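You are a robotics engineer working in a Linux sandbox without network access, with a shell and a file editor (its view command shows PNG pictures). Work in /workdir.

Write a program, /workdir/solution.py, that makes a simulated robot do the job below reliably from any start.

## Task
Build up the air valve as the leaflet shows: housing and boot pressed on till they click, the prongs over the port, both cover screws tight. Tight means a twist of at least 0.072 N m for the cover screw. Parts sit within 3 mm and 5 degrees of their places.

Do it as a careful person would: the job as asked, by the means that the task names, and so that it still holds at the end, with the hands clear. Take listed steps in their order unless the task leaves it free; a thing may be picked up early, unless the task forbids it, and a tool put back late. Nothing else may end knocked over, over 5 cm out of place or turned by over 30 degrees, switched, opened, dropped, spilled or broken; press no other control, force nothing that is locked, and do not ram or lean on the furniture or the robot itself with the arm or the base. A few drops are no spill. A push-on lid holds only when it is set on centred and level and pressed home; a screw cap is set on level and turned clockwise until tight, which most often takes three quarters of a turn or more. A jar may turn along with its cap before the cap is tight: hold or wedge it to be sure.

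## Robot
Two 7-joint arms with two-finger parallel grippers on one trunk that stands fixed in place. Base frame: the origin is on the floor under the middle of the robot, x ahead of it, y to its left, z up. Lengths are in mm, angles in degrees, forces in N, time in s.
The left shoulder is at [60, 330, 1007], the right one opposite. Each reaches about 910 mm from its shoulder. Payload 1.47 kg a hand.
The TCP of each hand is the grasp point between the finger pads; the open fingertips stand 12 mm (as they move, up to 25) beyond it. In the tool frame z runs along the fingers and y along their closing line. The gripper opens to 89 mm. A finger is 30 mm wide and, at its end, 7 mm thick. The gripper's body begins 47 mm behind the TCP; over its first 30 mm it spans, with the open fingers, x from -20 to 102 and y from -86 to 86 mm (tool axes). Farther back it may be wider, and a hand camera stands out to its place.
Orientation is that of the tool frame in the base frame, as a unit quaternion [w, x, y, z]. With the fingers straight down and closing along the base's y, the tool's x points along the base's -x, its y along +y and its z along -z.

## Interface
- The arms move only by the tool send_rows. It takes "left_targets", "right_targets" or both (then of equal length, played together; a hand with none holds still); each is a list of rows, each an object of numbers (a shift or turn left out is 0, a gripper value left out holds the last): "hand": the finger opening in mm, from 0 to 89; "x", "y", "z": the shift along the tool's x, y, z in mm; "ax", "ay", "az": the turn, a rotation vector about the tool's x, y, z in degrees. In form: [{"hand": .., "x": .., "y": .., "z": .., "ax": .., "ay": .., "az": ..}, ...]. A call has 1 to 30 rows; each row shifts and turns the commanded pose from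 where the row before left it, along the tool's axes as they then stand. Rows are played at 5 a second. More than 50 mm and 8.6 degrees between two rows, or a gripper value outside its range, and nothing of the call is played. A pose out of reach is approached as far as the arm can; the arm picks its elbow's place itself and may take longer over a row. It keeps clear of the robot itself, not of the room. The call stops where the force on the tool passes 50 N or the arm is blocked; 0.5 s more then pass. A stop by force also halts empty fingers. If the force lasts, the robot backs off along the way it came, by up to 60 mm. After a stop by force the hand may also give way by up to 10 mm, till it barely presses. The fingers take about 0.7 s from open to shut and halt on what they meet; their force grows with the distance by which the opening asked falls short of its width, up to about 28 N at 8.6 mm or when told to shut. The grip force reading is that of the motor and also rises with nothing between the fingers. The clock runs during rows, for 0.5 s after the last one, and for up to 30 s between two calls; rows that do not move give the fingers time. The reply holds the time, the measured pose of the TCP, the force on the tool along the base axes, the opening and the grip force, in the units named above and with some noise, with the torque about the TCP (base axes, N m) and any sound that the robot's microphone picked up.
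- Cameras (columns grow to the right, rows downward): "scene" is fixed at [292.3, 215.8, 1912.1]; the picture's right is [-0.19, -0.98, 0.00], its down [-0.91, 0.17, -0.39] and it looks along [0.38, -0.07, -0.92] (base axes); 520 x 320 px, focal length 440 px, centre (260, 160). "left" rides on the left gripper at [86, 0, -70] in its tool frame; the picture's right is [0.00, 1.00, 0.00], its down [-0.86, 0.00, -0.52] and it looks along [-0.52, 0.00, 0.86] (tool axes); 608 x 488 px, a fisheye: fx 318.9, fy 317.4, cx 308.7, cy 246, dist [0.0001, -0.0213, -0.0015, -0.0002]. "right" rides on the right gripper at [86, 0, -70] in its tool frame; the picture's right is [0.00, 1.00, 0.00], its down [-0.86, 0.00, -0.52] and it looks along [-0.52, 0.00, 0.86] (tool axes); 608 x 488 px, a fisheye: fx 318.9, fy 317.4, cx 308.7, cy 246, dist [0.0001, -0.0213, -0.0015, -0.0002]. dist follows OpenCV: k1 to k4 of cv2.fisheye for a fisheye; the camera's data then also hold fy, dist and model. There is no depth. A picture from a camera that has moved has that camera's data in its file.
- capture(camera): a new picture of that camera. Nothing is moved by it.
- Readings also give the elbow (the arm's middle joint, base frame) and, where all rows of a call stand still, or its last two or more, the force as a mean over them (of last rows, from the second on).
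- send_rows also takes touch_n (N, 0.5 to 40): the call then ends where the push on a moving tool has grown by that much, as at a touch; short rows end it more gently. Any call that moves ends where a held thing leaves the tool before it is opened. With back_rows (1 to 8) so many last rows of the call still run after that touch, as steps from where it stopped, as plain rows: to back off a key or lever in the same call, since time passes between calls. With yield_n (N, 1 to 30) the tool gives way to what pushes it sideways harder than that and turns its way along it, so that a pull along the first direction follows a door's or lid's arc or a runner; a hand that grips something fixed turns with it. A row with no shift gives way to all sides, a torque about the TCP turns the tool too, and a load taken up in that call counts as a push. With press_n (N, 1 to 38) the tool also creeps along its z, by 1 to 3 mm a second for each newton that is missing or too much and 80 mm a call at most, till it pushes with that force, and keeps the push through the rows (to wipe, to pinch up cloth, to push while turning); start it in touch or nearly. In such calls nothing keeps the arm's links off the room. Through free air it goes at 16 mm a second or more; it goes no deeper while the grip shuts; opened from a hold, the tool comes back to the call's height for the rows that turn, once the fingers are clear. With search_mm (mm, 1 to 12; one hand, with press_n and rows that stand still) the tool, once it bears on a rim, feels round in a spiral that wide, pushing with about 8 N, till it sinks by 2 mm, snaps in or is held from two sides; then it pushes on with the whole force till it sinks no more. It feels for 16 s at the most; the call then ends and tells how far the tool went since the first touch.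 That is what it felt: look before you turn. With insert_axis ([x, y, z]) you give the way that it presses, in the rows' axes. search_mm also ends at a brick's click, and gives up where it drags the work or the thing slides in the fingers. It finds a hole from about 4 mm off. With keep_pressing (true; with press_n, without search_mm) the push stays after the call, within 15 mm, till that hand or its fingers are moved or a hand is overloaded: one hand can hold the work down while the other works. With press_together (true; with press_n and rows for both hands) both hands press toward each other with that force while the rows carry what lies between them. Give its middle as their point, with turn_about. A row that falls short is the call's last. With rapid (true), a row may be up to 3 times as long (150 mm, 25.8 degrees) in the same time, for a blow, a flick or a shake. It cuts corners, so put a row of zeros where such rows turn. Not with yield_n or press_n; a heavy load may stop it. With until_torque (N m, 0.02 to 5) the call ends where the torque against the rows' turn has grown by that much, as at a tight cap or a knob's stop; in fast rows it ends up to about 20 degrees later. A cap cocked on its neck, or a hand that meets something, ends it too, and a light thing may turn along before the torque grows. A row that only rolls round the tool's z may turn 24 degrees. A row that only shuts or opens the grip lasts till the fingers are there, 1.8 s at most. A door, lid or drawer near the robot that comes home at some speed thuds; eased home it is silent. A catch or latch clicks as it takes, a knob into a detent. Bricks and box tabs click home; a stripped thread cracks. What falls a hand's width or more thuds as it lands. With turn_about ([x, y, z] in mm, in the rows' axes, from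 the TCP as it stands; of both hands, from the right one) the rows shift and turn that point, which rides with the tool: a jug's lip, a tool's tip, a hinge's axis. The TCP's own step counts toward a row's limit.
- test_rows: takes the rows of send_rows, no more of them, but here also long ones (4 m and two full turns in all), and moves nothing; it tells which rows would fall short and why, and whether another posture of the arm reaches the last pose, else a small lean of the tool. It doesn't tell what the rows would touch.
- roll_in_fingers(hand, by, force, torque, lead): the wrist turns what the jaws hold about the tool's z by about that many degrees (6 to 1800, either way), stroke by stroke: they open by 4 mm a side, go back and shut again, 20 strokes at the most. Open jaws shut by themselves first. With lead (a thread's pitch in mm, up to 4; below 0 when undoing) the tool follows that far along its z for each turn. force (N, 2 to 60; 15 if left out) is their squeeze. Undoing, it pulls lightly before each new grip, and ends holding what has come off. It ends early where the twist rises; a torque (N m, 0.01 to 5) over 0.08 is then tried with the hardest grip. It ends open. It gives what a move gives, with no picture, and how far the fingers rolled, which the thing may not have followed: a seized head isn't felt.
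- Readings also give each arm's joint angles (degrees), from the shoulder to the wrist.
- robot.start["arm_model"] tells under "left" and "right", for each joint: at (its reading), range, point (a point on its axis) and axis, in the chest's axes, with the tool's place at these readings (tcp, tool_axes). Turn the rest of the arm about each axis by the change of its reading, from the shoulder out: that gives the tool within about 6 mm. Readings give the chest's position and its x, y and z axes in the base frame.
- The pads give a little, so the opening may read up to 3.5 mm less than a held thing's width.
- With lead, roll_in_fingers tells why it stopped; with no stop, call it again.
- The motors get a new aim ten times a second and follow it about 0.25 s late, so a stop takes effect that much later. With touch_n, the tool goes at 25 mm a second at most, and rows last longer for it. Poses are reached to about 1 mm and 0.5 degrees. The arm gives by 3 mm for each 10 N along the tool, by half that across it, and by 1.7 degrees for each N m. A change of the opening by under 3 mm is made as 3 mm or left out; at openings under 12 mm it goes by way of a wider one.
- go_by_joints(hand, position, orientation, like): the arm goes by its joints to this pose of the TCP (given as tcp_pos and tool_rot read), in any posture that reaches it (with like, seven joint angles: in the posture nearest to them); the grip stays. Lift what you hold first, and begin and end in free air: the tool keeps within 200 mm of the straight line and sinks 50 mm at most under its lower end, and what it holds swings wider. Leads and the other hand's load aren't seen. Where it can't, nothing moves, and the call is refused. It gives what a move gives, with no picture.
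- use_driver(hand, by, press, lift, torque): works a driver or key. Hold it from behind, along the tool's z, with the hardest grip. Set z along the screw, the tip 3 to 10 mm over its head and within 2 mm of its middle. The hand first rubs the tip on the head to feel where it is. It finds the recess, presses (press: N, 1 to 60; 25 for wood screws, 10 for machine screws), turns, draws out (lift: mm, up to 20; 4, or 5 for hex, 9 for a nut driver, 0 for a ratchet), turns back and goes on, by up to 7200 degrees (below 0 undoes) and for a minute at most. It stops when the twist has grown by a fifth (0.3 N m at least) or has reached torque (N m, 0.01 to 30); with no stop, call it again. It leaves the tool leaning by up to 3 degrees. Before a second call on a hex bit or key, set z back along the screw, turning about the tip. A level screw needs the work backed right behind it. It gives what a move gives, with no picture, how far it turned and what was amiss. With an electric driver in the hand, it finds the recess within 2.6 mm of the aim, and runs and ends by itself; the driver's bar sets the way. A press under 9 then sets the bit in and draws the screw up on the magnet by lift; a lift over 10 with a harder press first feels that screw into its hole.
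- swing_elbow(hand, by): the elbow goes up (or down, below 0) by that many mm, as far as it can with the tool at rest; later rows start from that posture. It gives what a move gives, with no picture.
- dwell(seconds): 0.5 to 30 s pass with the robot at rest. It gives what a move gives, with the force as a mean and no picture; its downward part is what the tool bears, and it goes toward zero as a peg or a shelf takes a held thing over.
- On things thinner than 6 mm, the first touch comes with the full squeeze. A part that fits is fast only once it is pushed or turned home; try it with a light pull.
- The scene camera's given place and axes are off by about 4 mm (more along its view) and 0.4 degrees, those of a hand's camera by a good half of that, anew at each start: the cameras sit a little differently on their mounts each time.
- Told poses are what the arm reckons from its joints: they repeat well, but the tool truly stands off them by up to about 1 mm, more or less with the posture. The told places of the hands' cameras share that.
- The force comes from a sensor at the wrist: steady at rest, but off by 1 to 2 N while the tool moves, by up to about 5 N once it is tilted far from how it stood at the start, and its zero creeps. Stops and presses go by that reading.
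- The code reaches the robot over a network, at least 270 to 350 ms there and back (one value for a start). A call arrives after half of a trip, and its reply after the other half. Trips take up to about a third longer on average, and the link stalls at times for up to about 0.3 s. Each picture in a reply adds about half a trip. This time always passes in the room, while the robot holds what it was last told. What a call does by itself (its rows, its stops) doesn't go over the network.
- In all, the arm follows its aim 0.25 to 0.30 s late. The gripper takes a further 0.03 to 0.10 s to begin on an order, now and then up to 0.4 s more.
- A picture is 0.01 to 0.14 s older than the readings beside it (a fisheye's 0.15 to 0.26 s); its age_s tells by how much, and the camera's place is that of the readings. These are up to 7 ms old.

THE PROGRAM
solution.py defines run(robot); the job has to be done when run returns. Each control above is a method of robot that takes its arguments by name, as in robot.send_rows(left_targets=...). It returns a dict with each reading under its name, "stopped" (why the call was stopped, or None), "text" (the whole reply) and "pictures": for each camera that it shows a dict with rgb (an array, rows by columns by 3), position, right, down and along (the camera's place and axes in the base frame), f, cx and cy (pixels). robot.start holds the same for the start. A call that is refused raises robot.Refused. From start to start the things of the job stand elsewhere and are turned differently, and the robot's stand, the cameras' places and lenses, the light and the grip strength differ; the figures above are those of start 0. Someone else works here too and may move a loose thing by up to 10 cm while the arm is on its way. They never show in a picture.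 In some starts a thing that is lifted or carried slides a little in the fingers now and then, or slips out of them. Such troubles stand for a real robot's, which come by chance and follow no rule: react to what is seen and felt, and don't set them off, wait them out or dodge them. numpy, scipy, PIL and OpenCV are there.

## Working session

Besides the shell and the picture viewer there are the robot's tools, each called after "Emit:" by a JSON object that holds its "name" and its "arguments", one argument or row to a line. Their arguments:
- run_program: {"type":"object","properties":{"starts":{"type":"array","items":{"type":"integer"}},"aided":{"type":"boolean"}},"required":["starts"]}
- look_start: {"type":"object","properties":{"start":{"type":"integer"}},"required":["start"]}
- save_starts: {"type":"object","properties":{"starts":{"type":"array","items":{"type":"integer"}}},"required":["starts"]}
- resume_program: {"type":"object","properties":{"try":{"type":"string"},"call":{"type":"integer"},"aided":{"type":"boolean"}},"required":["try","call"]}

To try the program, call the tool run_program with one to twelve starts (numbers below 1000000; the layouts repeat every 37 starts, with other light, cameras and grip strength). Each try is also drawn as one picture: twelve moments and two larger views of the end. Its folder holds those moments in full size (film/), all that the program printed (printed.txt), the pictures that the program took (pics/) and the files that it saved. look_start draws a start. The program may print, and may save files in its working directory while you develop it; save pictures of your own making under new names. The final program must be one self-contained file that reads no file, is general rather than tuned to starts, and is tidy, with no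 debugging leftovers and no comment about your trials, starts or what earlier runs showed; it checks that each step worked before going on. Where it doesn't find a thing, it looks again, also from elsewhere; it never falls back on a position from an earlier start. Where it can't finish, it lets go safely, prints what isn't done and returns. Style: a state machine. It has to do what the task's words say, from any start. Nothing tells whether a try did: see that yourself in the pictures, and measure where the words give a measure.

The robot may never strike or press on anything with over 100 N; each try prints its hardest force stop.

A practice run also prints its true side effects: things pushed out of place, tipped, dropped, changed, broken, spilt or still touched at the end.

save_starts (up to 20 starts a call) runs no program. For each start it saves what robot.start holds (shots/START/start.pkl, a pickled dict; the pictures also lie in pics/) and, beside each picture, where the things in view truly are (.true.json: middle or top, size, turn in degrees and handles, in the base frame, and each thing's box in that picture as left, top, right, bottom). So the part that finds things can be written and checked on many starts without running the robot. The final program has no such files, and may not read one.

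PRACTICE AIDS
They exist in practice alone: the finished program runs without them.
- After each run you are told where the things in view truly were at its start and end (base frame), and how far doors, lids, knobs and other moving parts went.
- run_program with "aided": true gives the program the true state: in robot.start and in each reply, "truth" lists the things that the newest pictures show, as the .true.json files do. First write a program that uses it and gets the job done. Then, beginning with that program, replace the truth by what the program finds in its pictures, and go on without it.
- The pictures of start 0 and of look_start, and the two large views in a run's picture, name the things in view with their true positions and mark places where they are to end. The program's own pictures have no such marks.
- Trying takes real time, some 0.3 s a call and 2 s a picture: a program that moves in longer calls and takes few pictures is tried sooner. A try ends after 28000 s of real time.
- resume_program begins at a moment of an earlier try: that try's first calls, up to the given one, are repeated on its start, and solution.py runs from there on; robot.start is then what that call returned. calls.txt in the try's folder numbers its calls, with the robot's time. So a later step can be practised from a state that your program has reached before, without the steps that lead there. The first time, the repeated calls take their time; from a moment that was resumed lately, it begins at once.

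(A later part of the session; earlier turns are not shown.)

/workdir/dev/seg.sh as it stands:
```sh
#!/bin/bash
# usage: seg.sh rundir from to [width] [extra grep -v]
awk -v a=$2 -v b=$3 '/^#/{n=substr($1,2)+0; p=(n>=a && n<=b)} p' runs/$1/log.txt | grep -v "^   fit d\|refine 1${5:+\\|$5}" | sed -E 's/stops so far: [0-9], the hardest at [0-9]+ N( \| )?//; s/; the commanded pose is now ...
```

```bash
cd /workdir && sed -n 305,345p src/h_job.py; cat dev/t_plan2.py; cat src/b2_models.py; cat src/b1_shapes.py
```

```text
        for arm in self.arms:
            outward = arm.outward(flange[:3, 3])
            for distance, lean, twist in ((70, 0, -90), (70, 0, 0), (70, 0, 90), (80, 25, 0)):
                along = turn(lean * np.cross(outward, UP)) @ -UP
                arm.move(arm.leaned(pose(flange[:3, 3] - distance * along,
                                         tool_rotation(along, bearing(outward) + twist)), 3))
                views.append(arm.look())
            arm.move(raised(arm.aim, 60), arm.home)
        flange, support = calibrate(FLANGE, flange, views)
        if borne_out(support) < 0.3:
            raise Trouble("the valve body was not found")
        self.scene = Scene(flange)
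        return self.next_state()

    def survey(self):
        """Looks over the whole bench, each time from somewhat other places."""
        shift, views = 30 * min(self.surveys, 1) * heading(140 * self.surveys), []
        self.surveys += 1
        for arm in sorted(self.arms, key=lambda arm: arm is not self.arm):
            for x, y in ((-90, 60), (90, 100), (90, 300), (-90, 300)):
                eye = apply(self.scene.board, [x, y * arm.side, 315]) + shift
                self.travel(arm, arm.leaned(overview(eye), 3), OPEN)
                views.append(classify(arm.look(), self.scene.board))
        self.scene.search(views)
        if self.part.place is None and self.part is self.scene.due():
            print(f"The {self.part.name} was not seen on the bench.")
            self.part.ruled_out.clear()
            self.part.setbacks += 1
            return State.VERIFY
        return self.next_state()

    def locate(self):
        """Looks closely at the part; if it is not where it was, looks round that place."""
        scene, part = self.scene, self.part
        spot = apply(part.place, part.shape.centre)
        self.views = self.inspect(self.nearest_arm(spot), part.cloud)
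        finder = scene.finder(part, self.views)
        sighting = finder.examine(spot, 4)
        centre = apply(sighting.place, part.shape.centre)
        if np.linalg.norm((centre - spot)[:2]) > 8:
            sighting = max(sighting, finder.examine(centre, 4), key=lambda found: found.merit)
exec(open('/workdir/dev/data.py').read())
def desc(p,pl,B): return f" {'seat' if pl.final else 'RELAY'}({pl.arm.name[0]} s{p.sites.index(pl.site)} tau{angle(pl.hold[:3,2],-UP):.0f} pt{angle(pl.pick[:3,2],-UP):.0f} tw{twist_of(pl.pick):.0f}>{twist_of(pl.target):.0f} o{pl.opening-pl.site.width:.0f} c{pl.cost:.1f}"+(')' if pl.final else f" ->t{tilt_of(pl.goal):.0f} {(pl.goal[:2,3]-B[:2]).round().astype(int)})")
def rested(p,goal):
    tl=tilt_of(goal);ft=p.rests[min(p.rests,key=lambda r:abs(r-tl))];c=apply(goal,p.shape.centre);lo=apply(goal,p.shape.skin)[:,2].min()
    g=turned(goal,unit(np.cross(UP,goal[:3,2]))*(ft-tl),c);return raised(g,lo-apply(g,p.shape.skin)[:,2].min())
if __name__=='__main__':
  only=os.environ.get('ONLY','');lim=float(os.environ.get('LIM',7))
  for k in map(int,sys.argv[1:]):
    job=true_scene(k);sc=job.scene;B=sc.board[:3,3]
    for p in sc.parts:
        if only in p.name:
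            t0=time.time();o=f"{k} B{B[0]:.0f},{B[1]:.0f} {p.name.split()[-1]} t{tilt_of(p.place):.0f} b{bearing(p.place[:3,2]) if tilt_of(p.place)>2 else 0:.0f} {(p.place[:2,3]-B[:2]).round().astype(int)}";show=False
            for i in range(4):
                pl=Planner(p,sc.seat(p),sc.relief(p),job.arms).plan()
                if not pl: o+=' NONE';show=True;break
                o+=desc(p,pl,B);show|=pl.cost>lim or not pl.final
                if pl.final: break
                p.place=rested(p,pl.goal)
            if show: print(o,f'{time.time()-t0:.0f}s',flush=True)
        p.place=sc.seat(p);p.fitted=True

def spring(outer, inner, height):
    """A coil spring; its end coils taper, so its edges show a little short of its ends."""
    shape = Shape([(inner + 0.8, 1), (outer - 0.8, 1), (outer, 2.8), (outer, height - 2.8),
                   (outer - 0.8, height - 1), (inner + 0.8, height - 1), (inner, height - 2.8),
                   (inner, 2.8)])
    ends = [at_height(circle((outer + inner) / 2), z) for z in (0, height)]
    shape.skin, shape.height = np.vstack([shape.skin, *ends]), height
    return shape


SCREW_HOLES = [(2.3, 46.5), (2.3, -46.5)]
QUARTER = np.array([(31.8, 3), (31, 8), (29.9, 14), (29.9, 25.3), (28.5, 28.5), (25.3, 29.9),
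                    (14, 29.9), (8, 31), (3, 31.8)])
FLANGE_OUTLINE = mirrored(np.vstack([QUARTER, QUARTER[::-1] * [-1, 1]]))
FLANGE = Shape(plates=[(FLANGE_OUTLINE, [circle(24.3)]
                        + [circle(1.8, c) for c in lattice(*[[-23.8, 23.8]] * 2)], 0, 0)])
INLET_SPRING = spring(12.1, 9.1, 29.4)
PISTON_SPRING = spring(14.6, 11.3, 34.4)
POPPET = Shape([(0, 0), (8.75, 0), (8.75, 14), (16.1, 14), (15.9, 16.5), (5.8, 16.5), (5.8, 35.3),
                (5, 36.5), (0, 36.5)])
GASKET = Shape(tube(31.9, 24.9, 1.8))
PISTON = Shape([(0, 0), (11, 0), (11, 12), (30.4, 12), (30.4, 22.8), (6.9, 22.8), (6.9, 45.3),
                (0, 45.3)])
BUFFER = Shape(tube(17, 7.5, 13))
RING = Shape(tube(18.9, 7.4, 4.3))
PLUNGER = Shape(tube(6, 0, 37.2), step=1.5)
BOOT = Shape([(12.6, 0), (16.3, 0), (16.3, 10.5), (9.3, 21), (6.1, 21), (6.1, 17), (12.6, 9)])
SCREW = Shape([(0, 0), (1.9, 0), (1.9, 14), (4.2, 14), (4.2, 18), (0, 18)], step=1.0)
HOUSING = Shape(
    [(15.5, 0), (22, 0), (22, 7), (36, 7), (36, 48), (31.6, 48), (31.6, 11), (21.3, 11),
     (21.3, 27.4), (15.5, 27.4)],
    [(mirrored([(49, 7.2), (45.7, 11.5), (40.2, 16.9), (35.6, 24.6), (26.6, 35.1), (24.7, 48.7),
                (21.6, 52.2), (7, 62.2), (2.3, 64), (-2, 62.2), (-17.6, 50.5), (-52.7, 52),
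                (-54.6, 50.2), (-55, 39), (-53, 37.1), (-23.1, 34.3), (-29.6, 28.3),
                (-35.4, 20.6), (-39.2, 12), (-40.8, 4)]),
      [circle(36)] + [circle(2.8, c) for c in SCREW_HOLES], 48.5, 55.4)], step=2.5)
COVER = Shape(
    [(6.4, 0), (35, 0), (35, 4), (23.7, 4.5), (23.7, 21.7), (11.8, 21.7), (11.8, 30.2),
     (6.4, 30.2)],
    [(mirrored([(37.9, 11.6), (29.3, 30.3), (8.1, 57), (-3.5, 57), (-26.8, 32.8), (-39.4, 14.6),
                (-52, 7.3)]),
      [circle(6.4)] + [circle(2.6, c) for c in SCREW_HOLES], 4, 8.4)], step=2.5)

DRIVER = Shape([(0, 0), (2.5, 0), (2.5, 103), (12.5, 103), (13, 125), (16, 165), (16, 194),
                (12, 203), (0, 203)], step=3.0)

# The board with its holders (x, y, radius, bore), and the valve body in the frame of its flange.
HOLDERS = [(50, 300, 17.5, 11.5), (-61, 240, 11, 0), (-62, 174, 9, 0), (-62, 112, 15.5, 9.3),
           (45, 165, 14.5, 0), (-27.5, -130, 10, 2.5), (-27.5, -178, 10, 2.5),
           (0, -252, 12.5, 6.4), (62, -252, 7, 0)]
RAILS = [(-91, -18, 326.5), (-91, -18, 303), (40, 84, -308), (40, 84, -328)]
BOARD = Shape(plates=[(rectangle(-105, 105, -360, 360), [], -12, 0)]
              + [(circle(r, (x, y)), [circle(bore, (x, y))] * (bore > 0), 0, 12)
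                 for x, y, r, bore in HOLDERS]
              + [(rectangle(x0, x1, y - 2.7, y + 2.7), [], 0, 8) for x0, x1, y in RAILS], step=2.5)
BODY = Shape([(0, -50), (29, -50), (29, -1), (22, -1), (22, -14.5), (12.5, -22.5), (12.5, -41.5),
              (0, -41.5)],
             [(FLANGE_OUTLINE, [circle(22.6)], -6, 0),
              (rectangle(-36, 36, -52, 48), [circle(26)], -80, -2.5),
              (rectangle(-66, -30, -18, 18), [], -66, -30),
              (rectangle(-38, 38, -62, 60), [], -97.5, -65),
              (rectangle(-51, 51, -70, 70), [], -97.5, -80),
              (rectangle(-60, 59, -18, 18), [], -97.5, -86),
              (rectangle(-18, 18, -78, 78), [], -97.5, -86)], step=2.5)
LEAFLET = Shape(plates=[(rectangle(0, 297, -210, 210), [], 0, 0)], step=3.0)
LEAFLET_LEAN = turn([0, -62.5, 0])
LEAFLET_STAND = np.vstack([lattice(span(-3, 297, 2), span(-216, 216, 2), [0]), *(
    lattice(span(1.92 * depth, 297, 3), [-216, 216], [-depth]) for depth in range(3, 150, 3))])
TABLE_TOP, BOARD_TOP, RAIL_TOP = 740.0, 752.0, 760.0
FLANGE_ON_BOARD = pose([5, 0, 98])
COVER_TOP = 54.9        # of its plate, in the flange's frame

# -------------------------------------------------------------------------------------- shapes


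def circle(radius, centre=(0, 0), step=2.5):
    t = np.linspace(0, 2 * np.pi, max(12, int(2 * np.pi * radius / step)), endpoint=False)
    return np.column_stack([np.cos(t), np.sin(t)]) * radius + centre


def mirrored(half):
    half = np.array(half, float)
    return np.vstack([half, half[::-1] * [1, -1]])


def rectangle(x0, x1, y0, y1):
    return np.array([(x0, y0), (x1, y0), (x1, y1), (x0, y1)], float)


def tube(outer, inner, height):
    return [(inner, 0), (outer, 0), (outer, height), (inner, height)]


def walk(outline, step):
    """Points along a closed outline, with the direction of the outline at each."""
    points, directions = [], []
    for a, b in zip(outline, np.roll(outline, -1, 0)):
        count = max(1, int(round(np.linalg.norm(b - a) / step)))
        points.append(a + (np.arange(count)[:, None] + 0.5) / count * (b - a))
        directions.append(np.tile(unit(b - a), (count, 1)))
    return np.vstack(points), np.vstack(directions)


def at_height(points, z):
    return np.column_stack([points, np.broadcast_to(z, len(points))])


class Region:
    """The signed distance to a flat outline with holes."""

    def __init__(self, outline, holes=()):
        self.step = max(0.2, np.ptp(outline, axis=0).max() / 600)
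        self.origin = outline.min(0) - 8
        size = ((np.ptp(outline, axis=0) + 16) / self.step).astype(int)
        mask = np.zeros(size, np.uint8)
        for loop, value in [(outline, 1)] + [(hole, 0) for hole in holes]:
            cells = np.round((loop - self.origin) / self.step * 16).astype(np.int32)
            cv2.fillPoly(mask, [cells[:, ::-1].copy()], value, shift=4)
        outside, inside = (ndimage.distance_transform_edt(m) for m in (1 - mask, mask))
        self.grid = np.where(mask, 1 - inside, outside).astype(np.float32) * self.step

    def __call__(self, a, b):
        i, j = (np.clip((v - origin) / self.step + 0.5, 0, size - 1).astype(int)
                for v, origin, size in zip((a, b), self.origin, self.grid.shape))
        return self.grid[i, j]


class Shape:
    """A solid made of a profile (radius, height) turned about z, and of flat plates.

    A plate is (outline, holes, bottom, top). The profile runs anticlockwise.
    """

    def __init__(self, profile=(), plates=(), step=2.0):
        self.profile, self.step = np.array(profile, float).reshape(-1, 2), step
        self.round = not plates
        self.section = None
        self.plates = [(Region(outline, holes), low, high) for outline, holes, low, high in plates]
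        edges, skin = [], []
        if len(profile):
            radii = np.where(self.profile[:, 0] > 0, self.profile[:, 0], -9)
            self.section = Region(np.column_stack([radii, self.profile[:, 1]]))
            sides = unit(np.roll(self.profile, -1, 0) - self.profile)
            self.normals = sides[:, ::-1] * [1, -1]
            for i, (radius, z) in enumerate(self.profile):
                if radius > 0:
                    out = unit(circle(radius, step=step))
                    faces = [at_height(out * n[0], n[1]) for n in self.normals[[i - 1, i]]]
                    edges.append([at_height(out * radius, z),
                                  at_height(out[:, ::-1] * [-1, 1], 0), *faces])
            skin += [at_height(circle(radius, step=step), z)
                     for radius, z in np.vstack([walk(self.profile, step)[0], self.profile])]
        for (outline, holes, low, high), (region, _, _) in zip(plates, self.plates):
            for loop in (outline, *holes):
                points, along = walk(loop, step)
                across = at_height(along[:, ::-1] * [1, -1], 0)
                for z, face in {low: -UP, high: UP}.items():
                    edges.append([at_height(points, z), at_height(along, 0), across,
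                                  np.tile(face, (len(points), 1))])
                skin += [at_height(points, z) for z in span(low, high, step)]
            inner = lattice(*(span(a, b, step) for a, b in zip(outline.min(0), outline.max(0))))
            skin += [at_height(inner[region(*inner.T) < 0], z) for z in (low, high)]
        skin = np.vstack(skin)
        self.skin = skin[self.distance(skin) > -0.6]
        self.centre = (self.skin.min(0) + self.skin.max(0)) / 2
        self.radius = np.linalg.norm(self.skin - self.centre, axis=1).max()
        self.height = self.skin[:, 2].max()
        edges = [np.vstack(column) for column in zip(*edges)]
        creased = np.sum(edges[2] * edges[3], 1) < 0.8
        real = self.stands_out(*edges[:3]) | ~creased
        self.edges, self.creased = [column[real] for column in edges], creased[real]

    def distance(self, points):
        x, y, z = np.moveaxis(points, -1, 0)
        distance = self.section(np.hypot(x, y), z) if self.section else np.inf
        for region, low, high in self.plates:
            distance = np.minimum(distance,
                                  np.maximum(region(x, y), np.maximum(low - z, z - high)))
        return distance

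    def stands_out(self, points, tangents, normals):
        """Which edges are not buried in the solid or flush with one of its faces."""
        a, b = 0.9 * unit(circle(4, step=0.6) + 0.01).T[:, :, None, None]
        around = points + a * normals + b * np.cross(tangents, normals)
        inside = (self.distance(around) <= 0.05).mean(0)
        return (abs(inside - 0.5) > 0.09) & (inside < 0.92)

    def outline(self, eye):
        """Points and directions of all lines that can show as edges from this place."""
        points, tangents, first, second = self.edges
        sight = eye - points
        shown = self.creased | (np.sum(first * sight, 1) * np.sum(second * sight, 1) < 0)
        points, tangents = [points[shown]], [tangents[shown]]
        for i, (a, b) in enumerate(zip(self.profile, np.roll(self.profile, -1, 0))):
            outward, upward = self.normals[i]
            if outward < 0.3 or np.linalg.norm(b - a) < 1.9:
                continue
            cosine = (a[0] - upward * (eye[2] - a[1]) / outward) / (np.hypot(*eye[:2]) + 1e-6)
            if abs(cosine) < 1:
                line = walk(np.array([a, b]), 0.75 * self.step)[0]
                line = line[:len(line) // 2]
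                for side in (1, -1):
                    out = heading(bearing(eye) + side * np.degrees(np.arccos(cosine)))
                    points.append(line[:, :1] * out + line[:, 1:] * UP)
                    tangents.append(np.tile(unit((b - a) @ [out, UP]), (len(line), 1)))
        return np.vstack(points), np.vstack(tangents)

    def hides(self, points, eye):
        """Which points lie behind the solid; both are given in the shape's frame."""
        sight = unit(eye - points)
        middle = np.sum((self.centre - points) * sight, 1)
        miss = np.sum((points + middle[:, None] * sight - self.centre) ** 2, 1)
        near = np.flatnonzero((miss < self.radius ** 2) & (middle > -self.radius))
        hidden = np.zeros(len(points), bool)
        travel = np.maximum(middle[near] - self.radius, 0.8)
        while len(near):
            distance = self.distance(points[near] + travel[:, None] * sight[near])
            hidden[near[distance < -0.25]] = True
            travel = travel + np.maximum(distance, 1.0)
            going = (distance >= -0.25) & (travel < middle[near] + self.radius)
            near, travel = near[going], travel[going]
        return hidden
```

```bash
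cd /workdir && dev/seg.sh 043_start94 88 100 200 | head -120
```

```text
#88 AIM plunger t2261 j [ 8 15 3]
 in hand gap 12.2 0.51 gf 27.4 d [-0.3 0.2 -0. ] [-0.5 -0.3 0. ] TRUE-me [-0.2 0.4 0.9] tilt 1/0
#89 SEAT plunger t2267 j [24 27 15]
 feel 1 tool-goal [0.2 0.4 1.9] F [-0.6 -0.3 0.6] gap 11.5
 lowered [0. 0.] -> [ 0.1 0.4 -0.6]
#90 VERIFY plunger t2283 j [24 27 15]
 at [ 0.6 0. 59.7] tilt 1.4 TRUE-me [-0.5 0.8 1.8] tilt 0/1
#91 LOCATE dust boot t2298 j [25 27 15]
 examine dust boot f1.31 s1.14 u0.0 t180
 at [ 10.7 -407.6 9. ] tilt 180.0 TRUE-me [ 0.2 -0.1 -0.5] tilt 180/180
#92 PICK dust boot t2311 j [-14 16 9]
 RELAY(r s2 tau160 pt20 tw74>90 o10 c33.6) ->t125 [-154. -21.2]
 RELAY(r s2 tau160 pt20 tw74>90 o10 c33.6) ->t125 [-154. -21.2]
 refine 3 f1.38 s1.09 d [-0.2 -0.2 -0.1]
 feel 0 tool-goal [-0.2 -0.5 -0.4] F [-0.8 -0.4 0.4] gap 40.6
#93 PUT_DOWN dust boot t2334 j [-26 19 14]
 feel 1 tool-goal [-0.4 -0.3 4.9] F [-1.1 -0.6 0.2] gap 29.1
#94 LOCATE dust boot t2346 j [30 39 31]
 examine dust boot f1.19 s1.19 u0.0 t180
 examine dust boot f1.19 s1.19 u0.0 t180
 at [-152.6 -44.2 9. ] tilt 180.0 TRUE-me [-0.6 0.5 -0.5] tilt 180/180
#95 PICK dust boot t2357 j [17 11 27]
 RELAY(r s2 tau145 pt35 tw91>-30 o10 c34.1) ->t125 [-161.4 64.4]
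 RELAY(r s2 tau145 pt35 tw91>-30 o10 c34.1) ->t125 [-161.4 64.4]
 refine 3 f0.94 s1.09 d [-0.2 0.1 -0.2]
 feel 0 tool-goal [ 0.5 -0.4 -0.5] F [-0.9 -1. 0.3] gap 40.3
#96 PUT_DOWN dust boot t2388 j [24 40 37]
 feel 1 tool-goal [-0.6 0.2 4.7] F [-1. -1.1 1.2] gap 28.8
#97 LOCATE dust boot t2401 j [38 26 23]
 examine dust boot f1.17 s1.06 u1.9 t180
 examine dust boot f1.17 s1.06 u1.9 t180
 at [-143.9 53. 7.2] tilt 179.7 TRUE-me [0.8 0.2 1.3] tilt 180/180
#98 PICK dust boot t2427 j [ 3 0 32]
 RELAY(r s2 tau155 pt25 tw-17>90 o10 c33.6) ->t125 [-154. -21.2]
 RELAY(r s2 tau155 pt25 tw-17>90 o10 c33.6) ->t125 [-154. -21.2]
 refine 4 f1.28 s1.08 d [1.1 0.2 0.2]
 feel 0 tool-goal [-0.4 -0.1 0.4] F [-1.2 -1.4 1.6] gap 41.3
#99 PUT_DOWN dust boot t2481 j [ 93 27 -37]
 feel 1 tool-goal [0.5 0.6 4.2] F [-1. -0.4 0.7] gap 29.4
#100 LOCATE dust boot t2494 j [ 69 32 -18]
 examine dust boot f1.18 s1.12 u0.0 t180
 examine dust boot f1.19 s1.12 u0.0 t180
 at [-152. -41.3 9. ] tilt 180.0 
```

```bash
cd /workdir && cat dev/mk.py dev/wrap.py dev/data.py dev/build.py; dev/seg.sh 043_start94 0 6 200
```

```text
"""mk.py [rundir stateindex] [--stop 'expr']: build solution.py with the dev wrapper"""
import sys,pickle,base64,subprocess,os
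os.chdir('/workdir');a=sys.argv[1:];stop='None'
if '--stop' in a: i=a.index('--stop');stop='lambda job,name: '+a[i+1];a=a[:i]+a[i+2:]
state='None'
if a:
    st=pickle.load(open(f'{a[0]}/data.pkl','rb'))['states'][int(a[1])]
    if len(a)>2: st['state']=a[2]
    state=repr(base64.b64encode(pickle.dumps(st)).decode());print('resume at call',st['n'],st['state'])
open('/tmp/state.py','w').write(f'STATE={state}\nSTOP={stop}\n')
subprocess.run(['python3','dev/build.py','/tmp/state.py','dev/wrap.py'],check=True)

# ---- dev wrapper
import pickle,base64,time,traceback,builtins
np.set_printoptions(precision=1,suppress=True,linewidth=200)
_read=Arm.read
def _r(s,reply): s.reply=reply;_read(s,reply)
Arm.read=_r
def log(*a):
    with open('log.txt','a') as f: builtins.print(*a,file=f)
def print(*a): log('  !!',*a)
class Spy:
    def __init__(s,robot,n0=0):
        s.r=robot;s.start=robot.start;s.Refused=robot.Refused;s.n=n0;s.truth=[];s.t=robot.start.get('time_s',0);s.shots=[];s.pic=None
    def __getattr__(s,name):
        f=getattr(s.r,name)
        def g(**k):
            try: d=f(**k)
            except s.Refused as e: log('     refused',name,str(e)[:200]);raise
            s.n+=1;s.t=d.get('time_s',s.t)
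            if name=='capture': s.truth=d.get('truth',[]);s.pic=list(d['pictures'].values())[0]
            extra=[l for l in d.get('text','').split('\n') if l and not l.startswith(('left joints allow','right joints allow','left_','right_','time_s','chest','picture','truth','stopped: the force on the tool changed by as much')) and 'changed by as much as was asked' not in l and 'torque grew' not in l and not l.startswith('stops so far')]
            if name!='capture' and extra: log(f'     [{s.n}] {name}:',' | '.join(extra)[:260])
            return d
        return g
J=None
def vs_truth(part,place):
    ts=[t for t in J.robot.truth if t['name'].endswith(part.name)]
    if not ts or place is None: return ''
    c=apply(place,part.shape.centre);t=min(ts,key=lambda t:np.linalg.norm(t['centre']-c))
    return f"TRUE-me {t['centre']-c} tilt {t.get('tilt')}/{tilt_of(place):.0f}"+('' if part.shape.round else f" yaw {t['yaw']}/{bearing(place[:3,0]):.1f}")
def snapshot():
    sc=J.scene;names=[a.name for a in J.arms]
    pl=J.plan and dict(J.plan.__dict__,arm=J.plan.arm.name,site=J.part.sites.index(J.plan.site))
    return dict(n=J.robot.n,arms=[(a.mount,a.zoom,a.aim) for a in J.arms],arm=J.arm.name,plan=pl,surveys=J.surveys,start={k:J.robot.start[k] for k in('arm_model','chest position')},
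        scene=sc and dict(valve=sc.valve,leaflet=LEAF[0],cloth=sc.cloth[::1+len(sc.cloth)//1500].astype(np.float32),things=[{k:v for k,v in t.__dict__.items() if k in KEEP} for t in sc.things],part=J.part and sc.parts.index(J.part)))
LEAF=[None]
KEEP=('place','fitted','setbacks','ruled_out','shunned','fast','attempts')
def restore(job,st):
    for a,m in zip(job.arms,st['arms']): a.mount,a.zoom,a.aim=m
    job.arm=job.arms[st['arm']=='right'];job.surveys=st['surveys']
    if st['scene']:
        sc=job.scene=Scene(st['scene']['valve']);sc.cloth=st['scene']['cloth'];LEAF[0]=st['scene'].get('leaflet')
        if LEAF[0] is not None: sc.leaflet=apply(LEAF[0],LEAFLET_STAND)
        for t,d in zip(sc.things,st['scene']['things']): t.__dict__.update(d)
        job.part=sc.parts[st['scene']['part']] if st['scene'].get('part') is not None else sc.due()
    if st['plan']: job.plan=Plan(**dict(st['plan'],arm=job.arms[st['plan']['arm']=='right'],site=job.part.sites[st['plan']['site']] if isinstance(st['plan']['site'],int) else job.part.sites[0]))
STATES=[];CUR=[None]
def wrap_state(name):
    f=getattr(Job,name)
    def g(self):
        CUR[0]=name;STATES.append(dict(snapshot(),state=name));pickle.dump(dict(states=STATES,shots=J.robot.shots),open('data.pkl','wb'))
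        p=self.scene and self.part;t0=time.process_time()
        log(f"#{len(STATES)-1} {name.upper()} {p.name if p else ''} call {J.robot.n} t {J.robot.t:.0f} j {J.arm.joints[:3].astype(int)}")
        if STOP and STOP(self,name): return State.DONE
        r=f(self);sc=self.scene
        if name=='orient': log('   valve',sc.valve[:3,3],round(bearing(sc.valve[:3,0]),2),[(a.mount[:3,3],turn_of(a.mount)) for a in self.arms])
        if name=='survey': log('   ',' '.join(f"{t.name.split()[-1]}{'-' if t.place is None else (apply(t.place,t.shape.centre)-sc.board[:3,3])[:2].round().astype(int)}t{0 if t.place is None else tilt_of(t.place):.0f}" for t in sc.things if not t.fitted),'cloth',len(sc.cloth))
        if name in('locate','verify') and p and p.place is not None: log('   at',p.place[:3,3]-(sc.board if name=='locate' else sc.valve)[:3,3],f'tilt {tilt_of(p.place):.1f}',vs_truth(p,p.place))
        if time.process_time()-t0>25: log('   cpu',round(time.process_time()-t0))
        return r
    setattr(Job,name,g)
for _s in State:
    if _s is not State.DONE: wrap_state(_s.name.lower())
def after(owner,name):
    def deco(h):
        f=owner[name] if isinstance(owner,dict) else getattr(owner,name)
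        def g(*a,**k):
            r=f(*a,**k);h(r,*a,**k);return r
        if isinstance(owner,dict): owner[name]=g
        else: setattr(owner,name,g)
        return h
    return deco
@after(Arm,'look')
def _(v,A):
    J.robot.shots.append(dict(n=J.robot.n,state=len(STATES)-1,name=CUR[0],pic={k:x for k,x in J.robot.pic.items() if k!='rgb'},tool=A.tool,gap=A.gap,hand=A.name,truth=J.robot.truth,hold=J.plan and J.plan.hold))
@after(Arm,'feel')
def _(r,A,goal,*a,**k): log('   feel',int(r),'tool-goal',(A.tool-goal)[:3,3],'F',A.force,'gap',A.gap)
@after(Arm,'play')
def _(r,A,poses,gap=None,*a,**k):
    if 'press_n' in k: log('   pressed',k['press_n'],'d',(A.tool-poses[-1])[:3,3],'z',round(A.tool[2,3],2),'F',A.force,'gap',A.gap,'t',round(J.robot.t))
@after(Arm,'park')
def _(r,A,*a):
    if CUR[0]!='orient': log('   parked',r,A.joints)
COVERZ=[0]
@after(Arm,'push')
def _(r,A,f,*a,**k): COVERZ[0]=np.array([*A.tool[:2,3],r])
def rel(A): return np.array2string(A.tool[:3,3]-COVERZ[0],precision=2)
@after(Arm,'grip')
def _(r,A,gap):
    if CUR[0]=='tighten' and gap==0: log('   grip',r,rel(A),'F',A.force,'t',round(J.robot.t))
@after(Job,'lower')
def _(r,job,aside,h): log('   lowered',aside[:2],'->',r)
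@after(Arm,'roll')
def _(r,A,by,*a,**k):
    if k or by==45: log('    roll',round(by),r and r[11:17]+r[30:50],A.gap,rel(A),'F',A.force,'T',A.reply[A.name+'_ft_torque'])
@after(Planner,'plan')
@after(Planner,'relay')
def _(pl,P,*a,**k):
    if pl: log(f"   {'seat' if pl.final else 'RELAY'}({pl.arm.name[0]} s{P.part.sites.index(pl.site)} tau{angle(pl.hold[:3,2],-UP):.0f} pt{angle(pl.pick[:3,2],-UP):.0f} tw{twist_of(pl.pick):.0f}>{twist_of(pl.target):.0f} o{pl.opening-pl.site.width:.0f} c{pl.cost:.1f})"+('' if pl.final else f" ->t{tilt_of(pl.goal):.0f} {pl.goal[:2,3]-J.scene.board[:2,3]}"))
@after(Finder,'examine')
def _(s,F,*a,**k):
    if CUR[0]!='survey': log(f'   examine {F.part.name} f{s.fill:.2f} s{s.sharpness:.2f} u{s.unsupported:.1f} t{tilt_of(s.place):.0f}')
@after(Finder,'refine')
def _(s,F,place,*a,**k):
    if CUR[0]=='pick': log(f'   refine {len(F.views)} f{s.fill:.2f} s{s.sharpness:.2f} d',(s.place-place)[:3,3])
@after(globals(),'pose_in_hand')
def _(r,shape,hold,view,*a,**k): h=r[0];log('   in hand gap',view.gap,round(r[1],2),'gf',view.arm.reply[view.arm.name+'_grasp_force'],'d',apply(h,shape.centre)-apply(hold,shape.centre),turn_of(h@inverse(hold)),vs_truth(J.part,view.tool@h))
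@after(globals(),'find_leaflet')
def _(r,*a): LEAF[0]=r
@after(globals(),'calibrate')
def _(r,shape,place,views): log('   calibrate d',(r[0]-place)[:3,3],round(borne_out(r[1]),2))
@after(globals(),'fit')
def _(r,shape,guess,*a,**k):
    if CUR[0]=='verify': log(f'   fit d',(r[0]-guess)[:3,3],'tilt',round(tilt_of(r[0]),1),'q',round(borne_out(r[1]),2),len(r[1]))
def run(robot):
    global J
    st=STATE and pickle.loads(base64.b64decode(STATE))
    if st: robot.start=dict(st['start'],**robot.start)
    J=Job(Spy(robot,st['n'] if st else 0))
    if st:
        restore(J,st);first=State[st['state'].upper()];_o=J.orient
        def once():
            del J.orient;return first
        J.orient=once
    try: J.run()
    except Exception: log(traceback.format_exc());raise
    finally: pickle.dump(dict(states=STATES,shots=J.robot.shots),open('data.pkl','wb'));log('END t',J.robot.t,'calls',J.robot.n)
exec(open('/workdir/dev/lib.py').read())
def run_of(k): return os.path.basename(sorted(glob.glob(f'runs/03[2345]_start{k}'))[0])
def surveyed(k,colours=True):
    d=load_run(run_of(k));job=job_at(d,1)
    sv=[s for s in d['shots'] if s['name']=='survey'][:8];V=[view_of(job,s) for s in sv]
    if colours: V=[classify(v,job.scene.board) for v in V]
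    T={}
    for s in d['shots']:
        if s['state']<=1:
            for t in s['truth']: T[(t['name'],tuple(t['centre']))]=t
    return job,V,list(T.values())
def true_scene(k):
    """job whose things lie where they truly do"""
    D=pickle.load(open('dev/layouts.pkl','rb'))[k];job=Job(FR);job.scene=sc=Scene(D['valve']);sc.cloth=D['cloth'];sc.leaflet=apply(D['leaflet'],LEAFLET_STAND)
    for t,p in zip(sc.things,D['places']): t.place=p
    return job
import sys,glob,os
os.chdir('/workdir')
def source(extra=(),upto=None):
    files=[f for f in sorted(glob.glob('src/*.py')) if upto is None or os.path.basename(f)<upto]
    return '\n'.join(open(f).read().strip('\n')+'\n\n' for f in files+list(extra)).rstrip('\n')+'\n'
if __name__=='__main__':
    open('solution.py','w').write(source(sys.argv[1:]))
    import py_compile; py_compile.compile('solution.py',cfile='/tmp/x.pyc',doraise=True)
#0 ORIENT t0 j [ 38 -19 -15]
 calibrate d [ 0.3 0.4 -0.1] 0.59
 valve [550.2 29.7 849.9] -0.06 [(array([-1.2, 0.2, -1.5]), array([ 0.2, -0. , -0.1])), (array([ 0.1, 0.5, -1.1]), array([0. , 0.1, 0.1]))]
#1 SURVEY inlet spring t80 j [ 29 -42 -38]
 spring[145 127]t0 poppet[-103 73]t0 gasket[-55 315]t0 housing[ 42 165]t0 spring[-134 185]t90 piston[ 35 395]t0 buffer[ 62 -252]t0 ring[ 62 -318]t0 cover[ 48 -150]t0 screw[84 74]t81 screw[ 136 -276]t8
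 cpu 32
#2 LOCATE cover screw t123 j [-26 -48 35]
 examine cover screw f1.07 s1.22 u1.5 t78
 examine plunger f0.06 s0.00 u0.0 t90
 at [74.9 74.4 0.4] tilt 78.0 TRUE-me [0.2 1. 0.7] tilt 80/78
#3 PICK cover screw t170 j [14 36 9]
 RELAY(l s0 tau81 pt3 tw-8>-70 o10 c4.2) ->t81 [-151.2 -21.5]
 refine 3 f1.05 s0.87 d [0.3 0.4 0. ]
 feel 0 tool-goal [ 0.8 -0.2 1.5] F [0.3 0. 0.9] gap 18.2
 in hand gap 9.0 0.25 gf 28.3 d [ 0.2 -0.1 0.1] [ 0.1 -0. 0.5] TRUE-me [-1.5 0.5 2.7] tilt 79/78
#4 PUT_DOWN cover screw t196 j [27 39 -7]
 in hand gap 9.0 0.42 gf 27.8 d [-0. 0. -3.6] [-0.4 -0.6 -2.3] TRUE-me [-0.1 2. -1. ] tilt 82/81
 feel 1 tool-goal [-0.1 -0.4 5.1] F [0.4 0.2 0.5] gap 9.0
#5 LOCATE inlet spring t211 j [38 19 6]
 examine inlet spring f0.67 s1.15 u0.0 t0
 at [145.3 126.7 -12. ] tilt 0.0 TRUE-me [-0.5 0.5 0.3] tilt 0/0
#6 PICK inlet spring t224 j [ 8 44 10]
 seat(r s0 tau42 pt42 tw-91>-40 o10 c4.8)
 refine 3 f0.49 s1.08 d [ 0.2 0.1 -0. ]
 feel 0 tool-goal [-0.5 0. -0.9] F [-0.6 0. 0.1] gap 34.9
 in hand gap 24.0 0.38 gf 27.3 d [-0.1 -0.6 0. ] [ 1.1 0. -1.1] TRUE-me [-0.5 1.1 1.1] tilt 0/1
```

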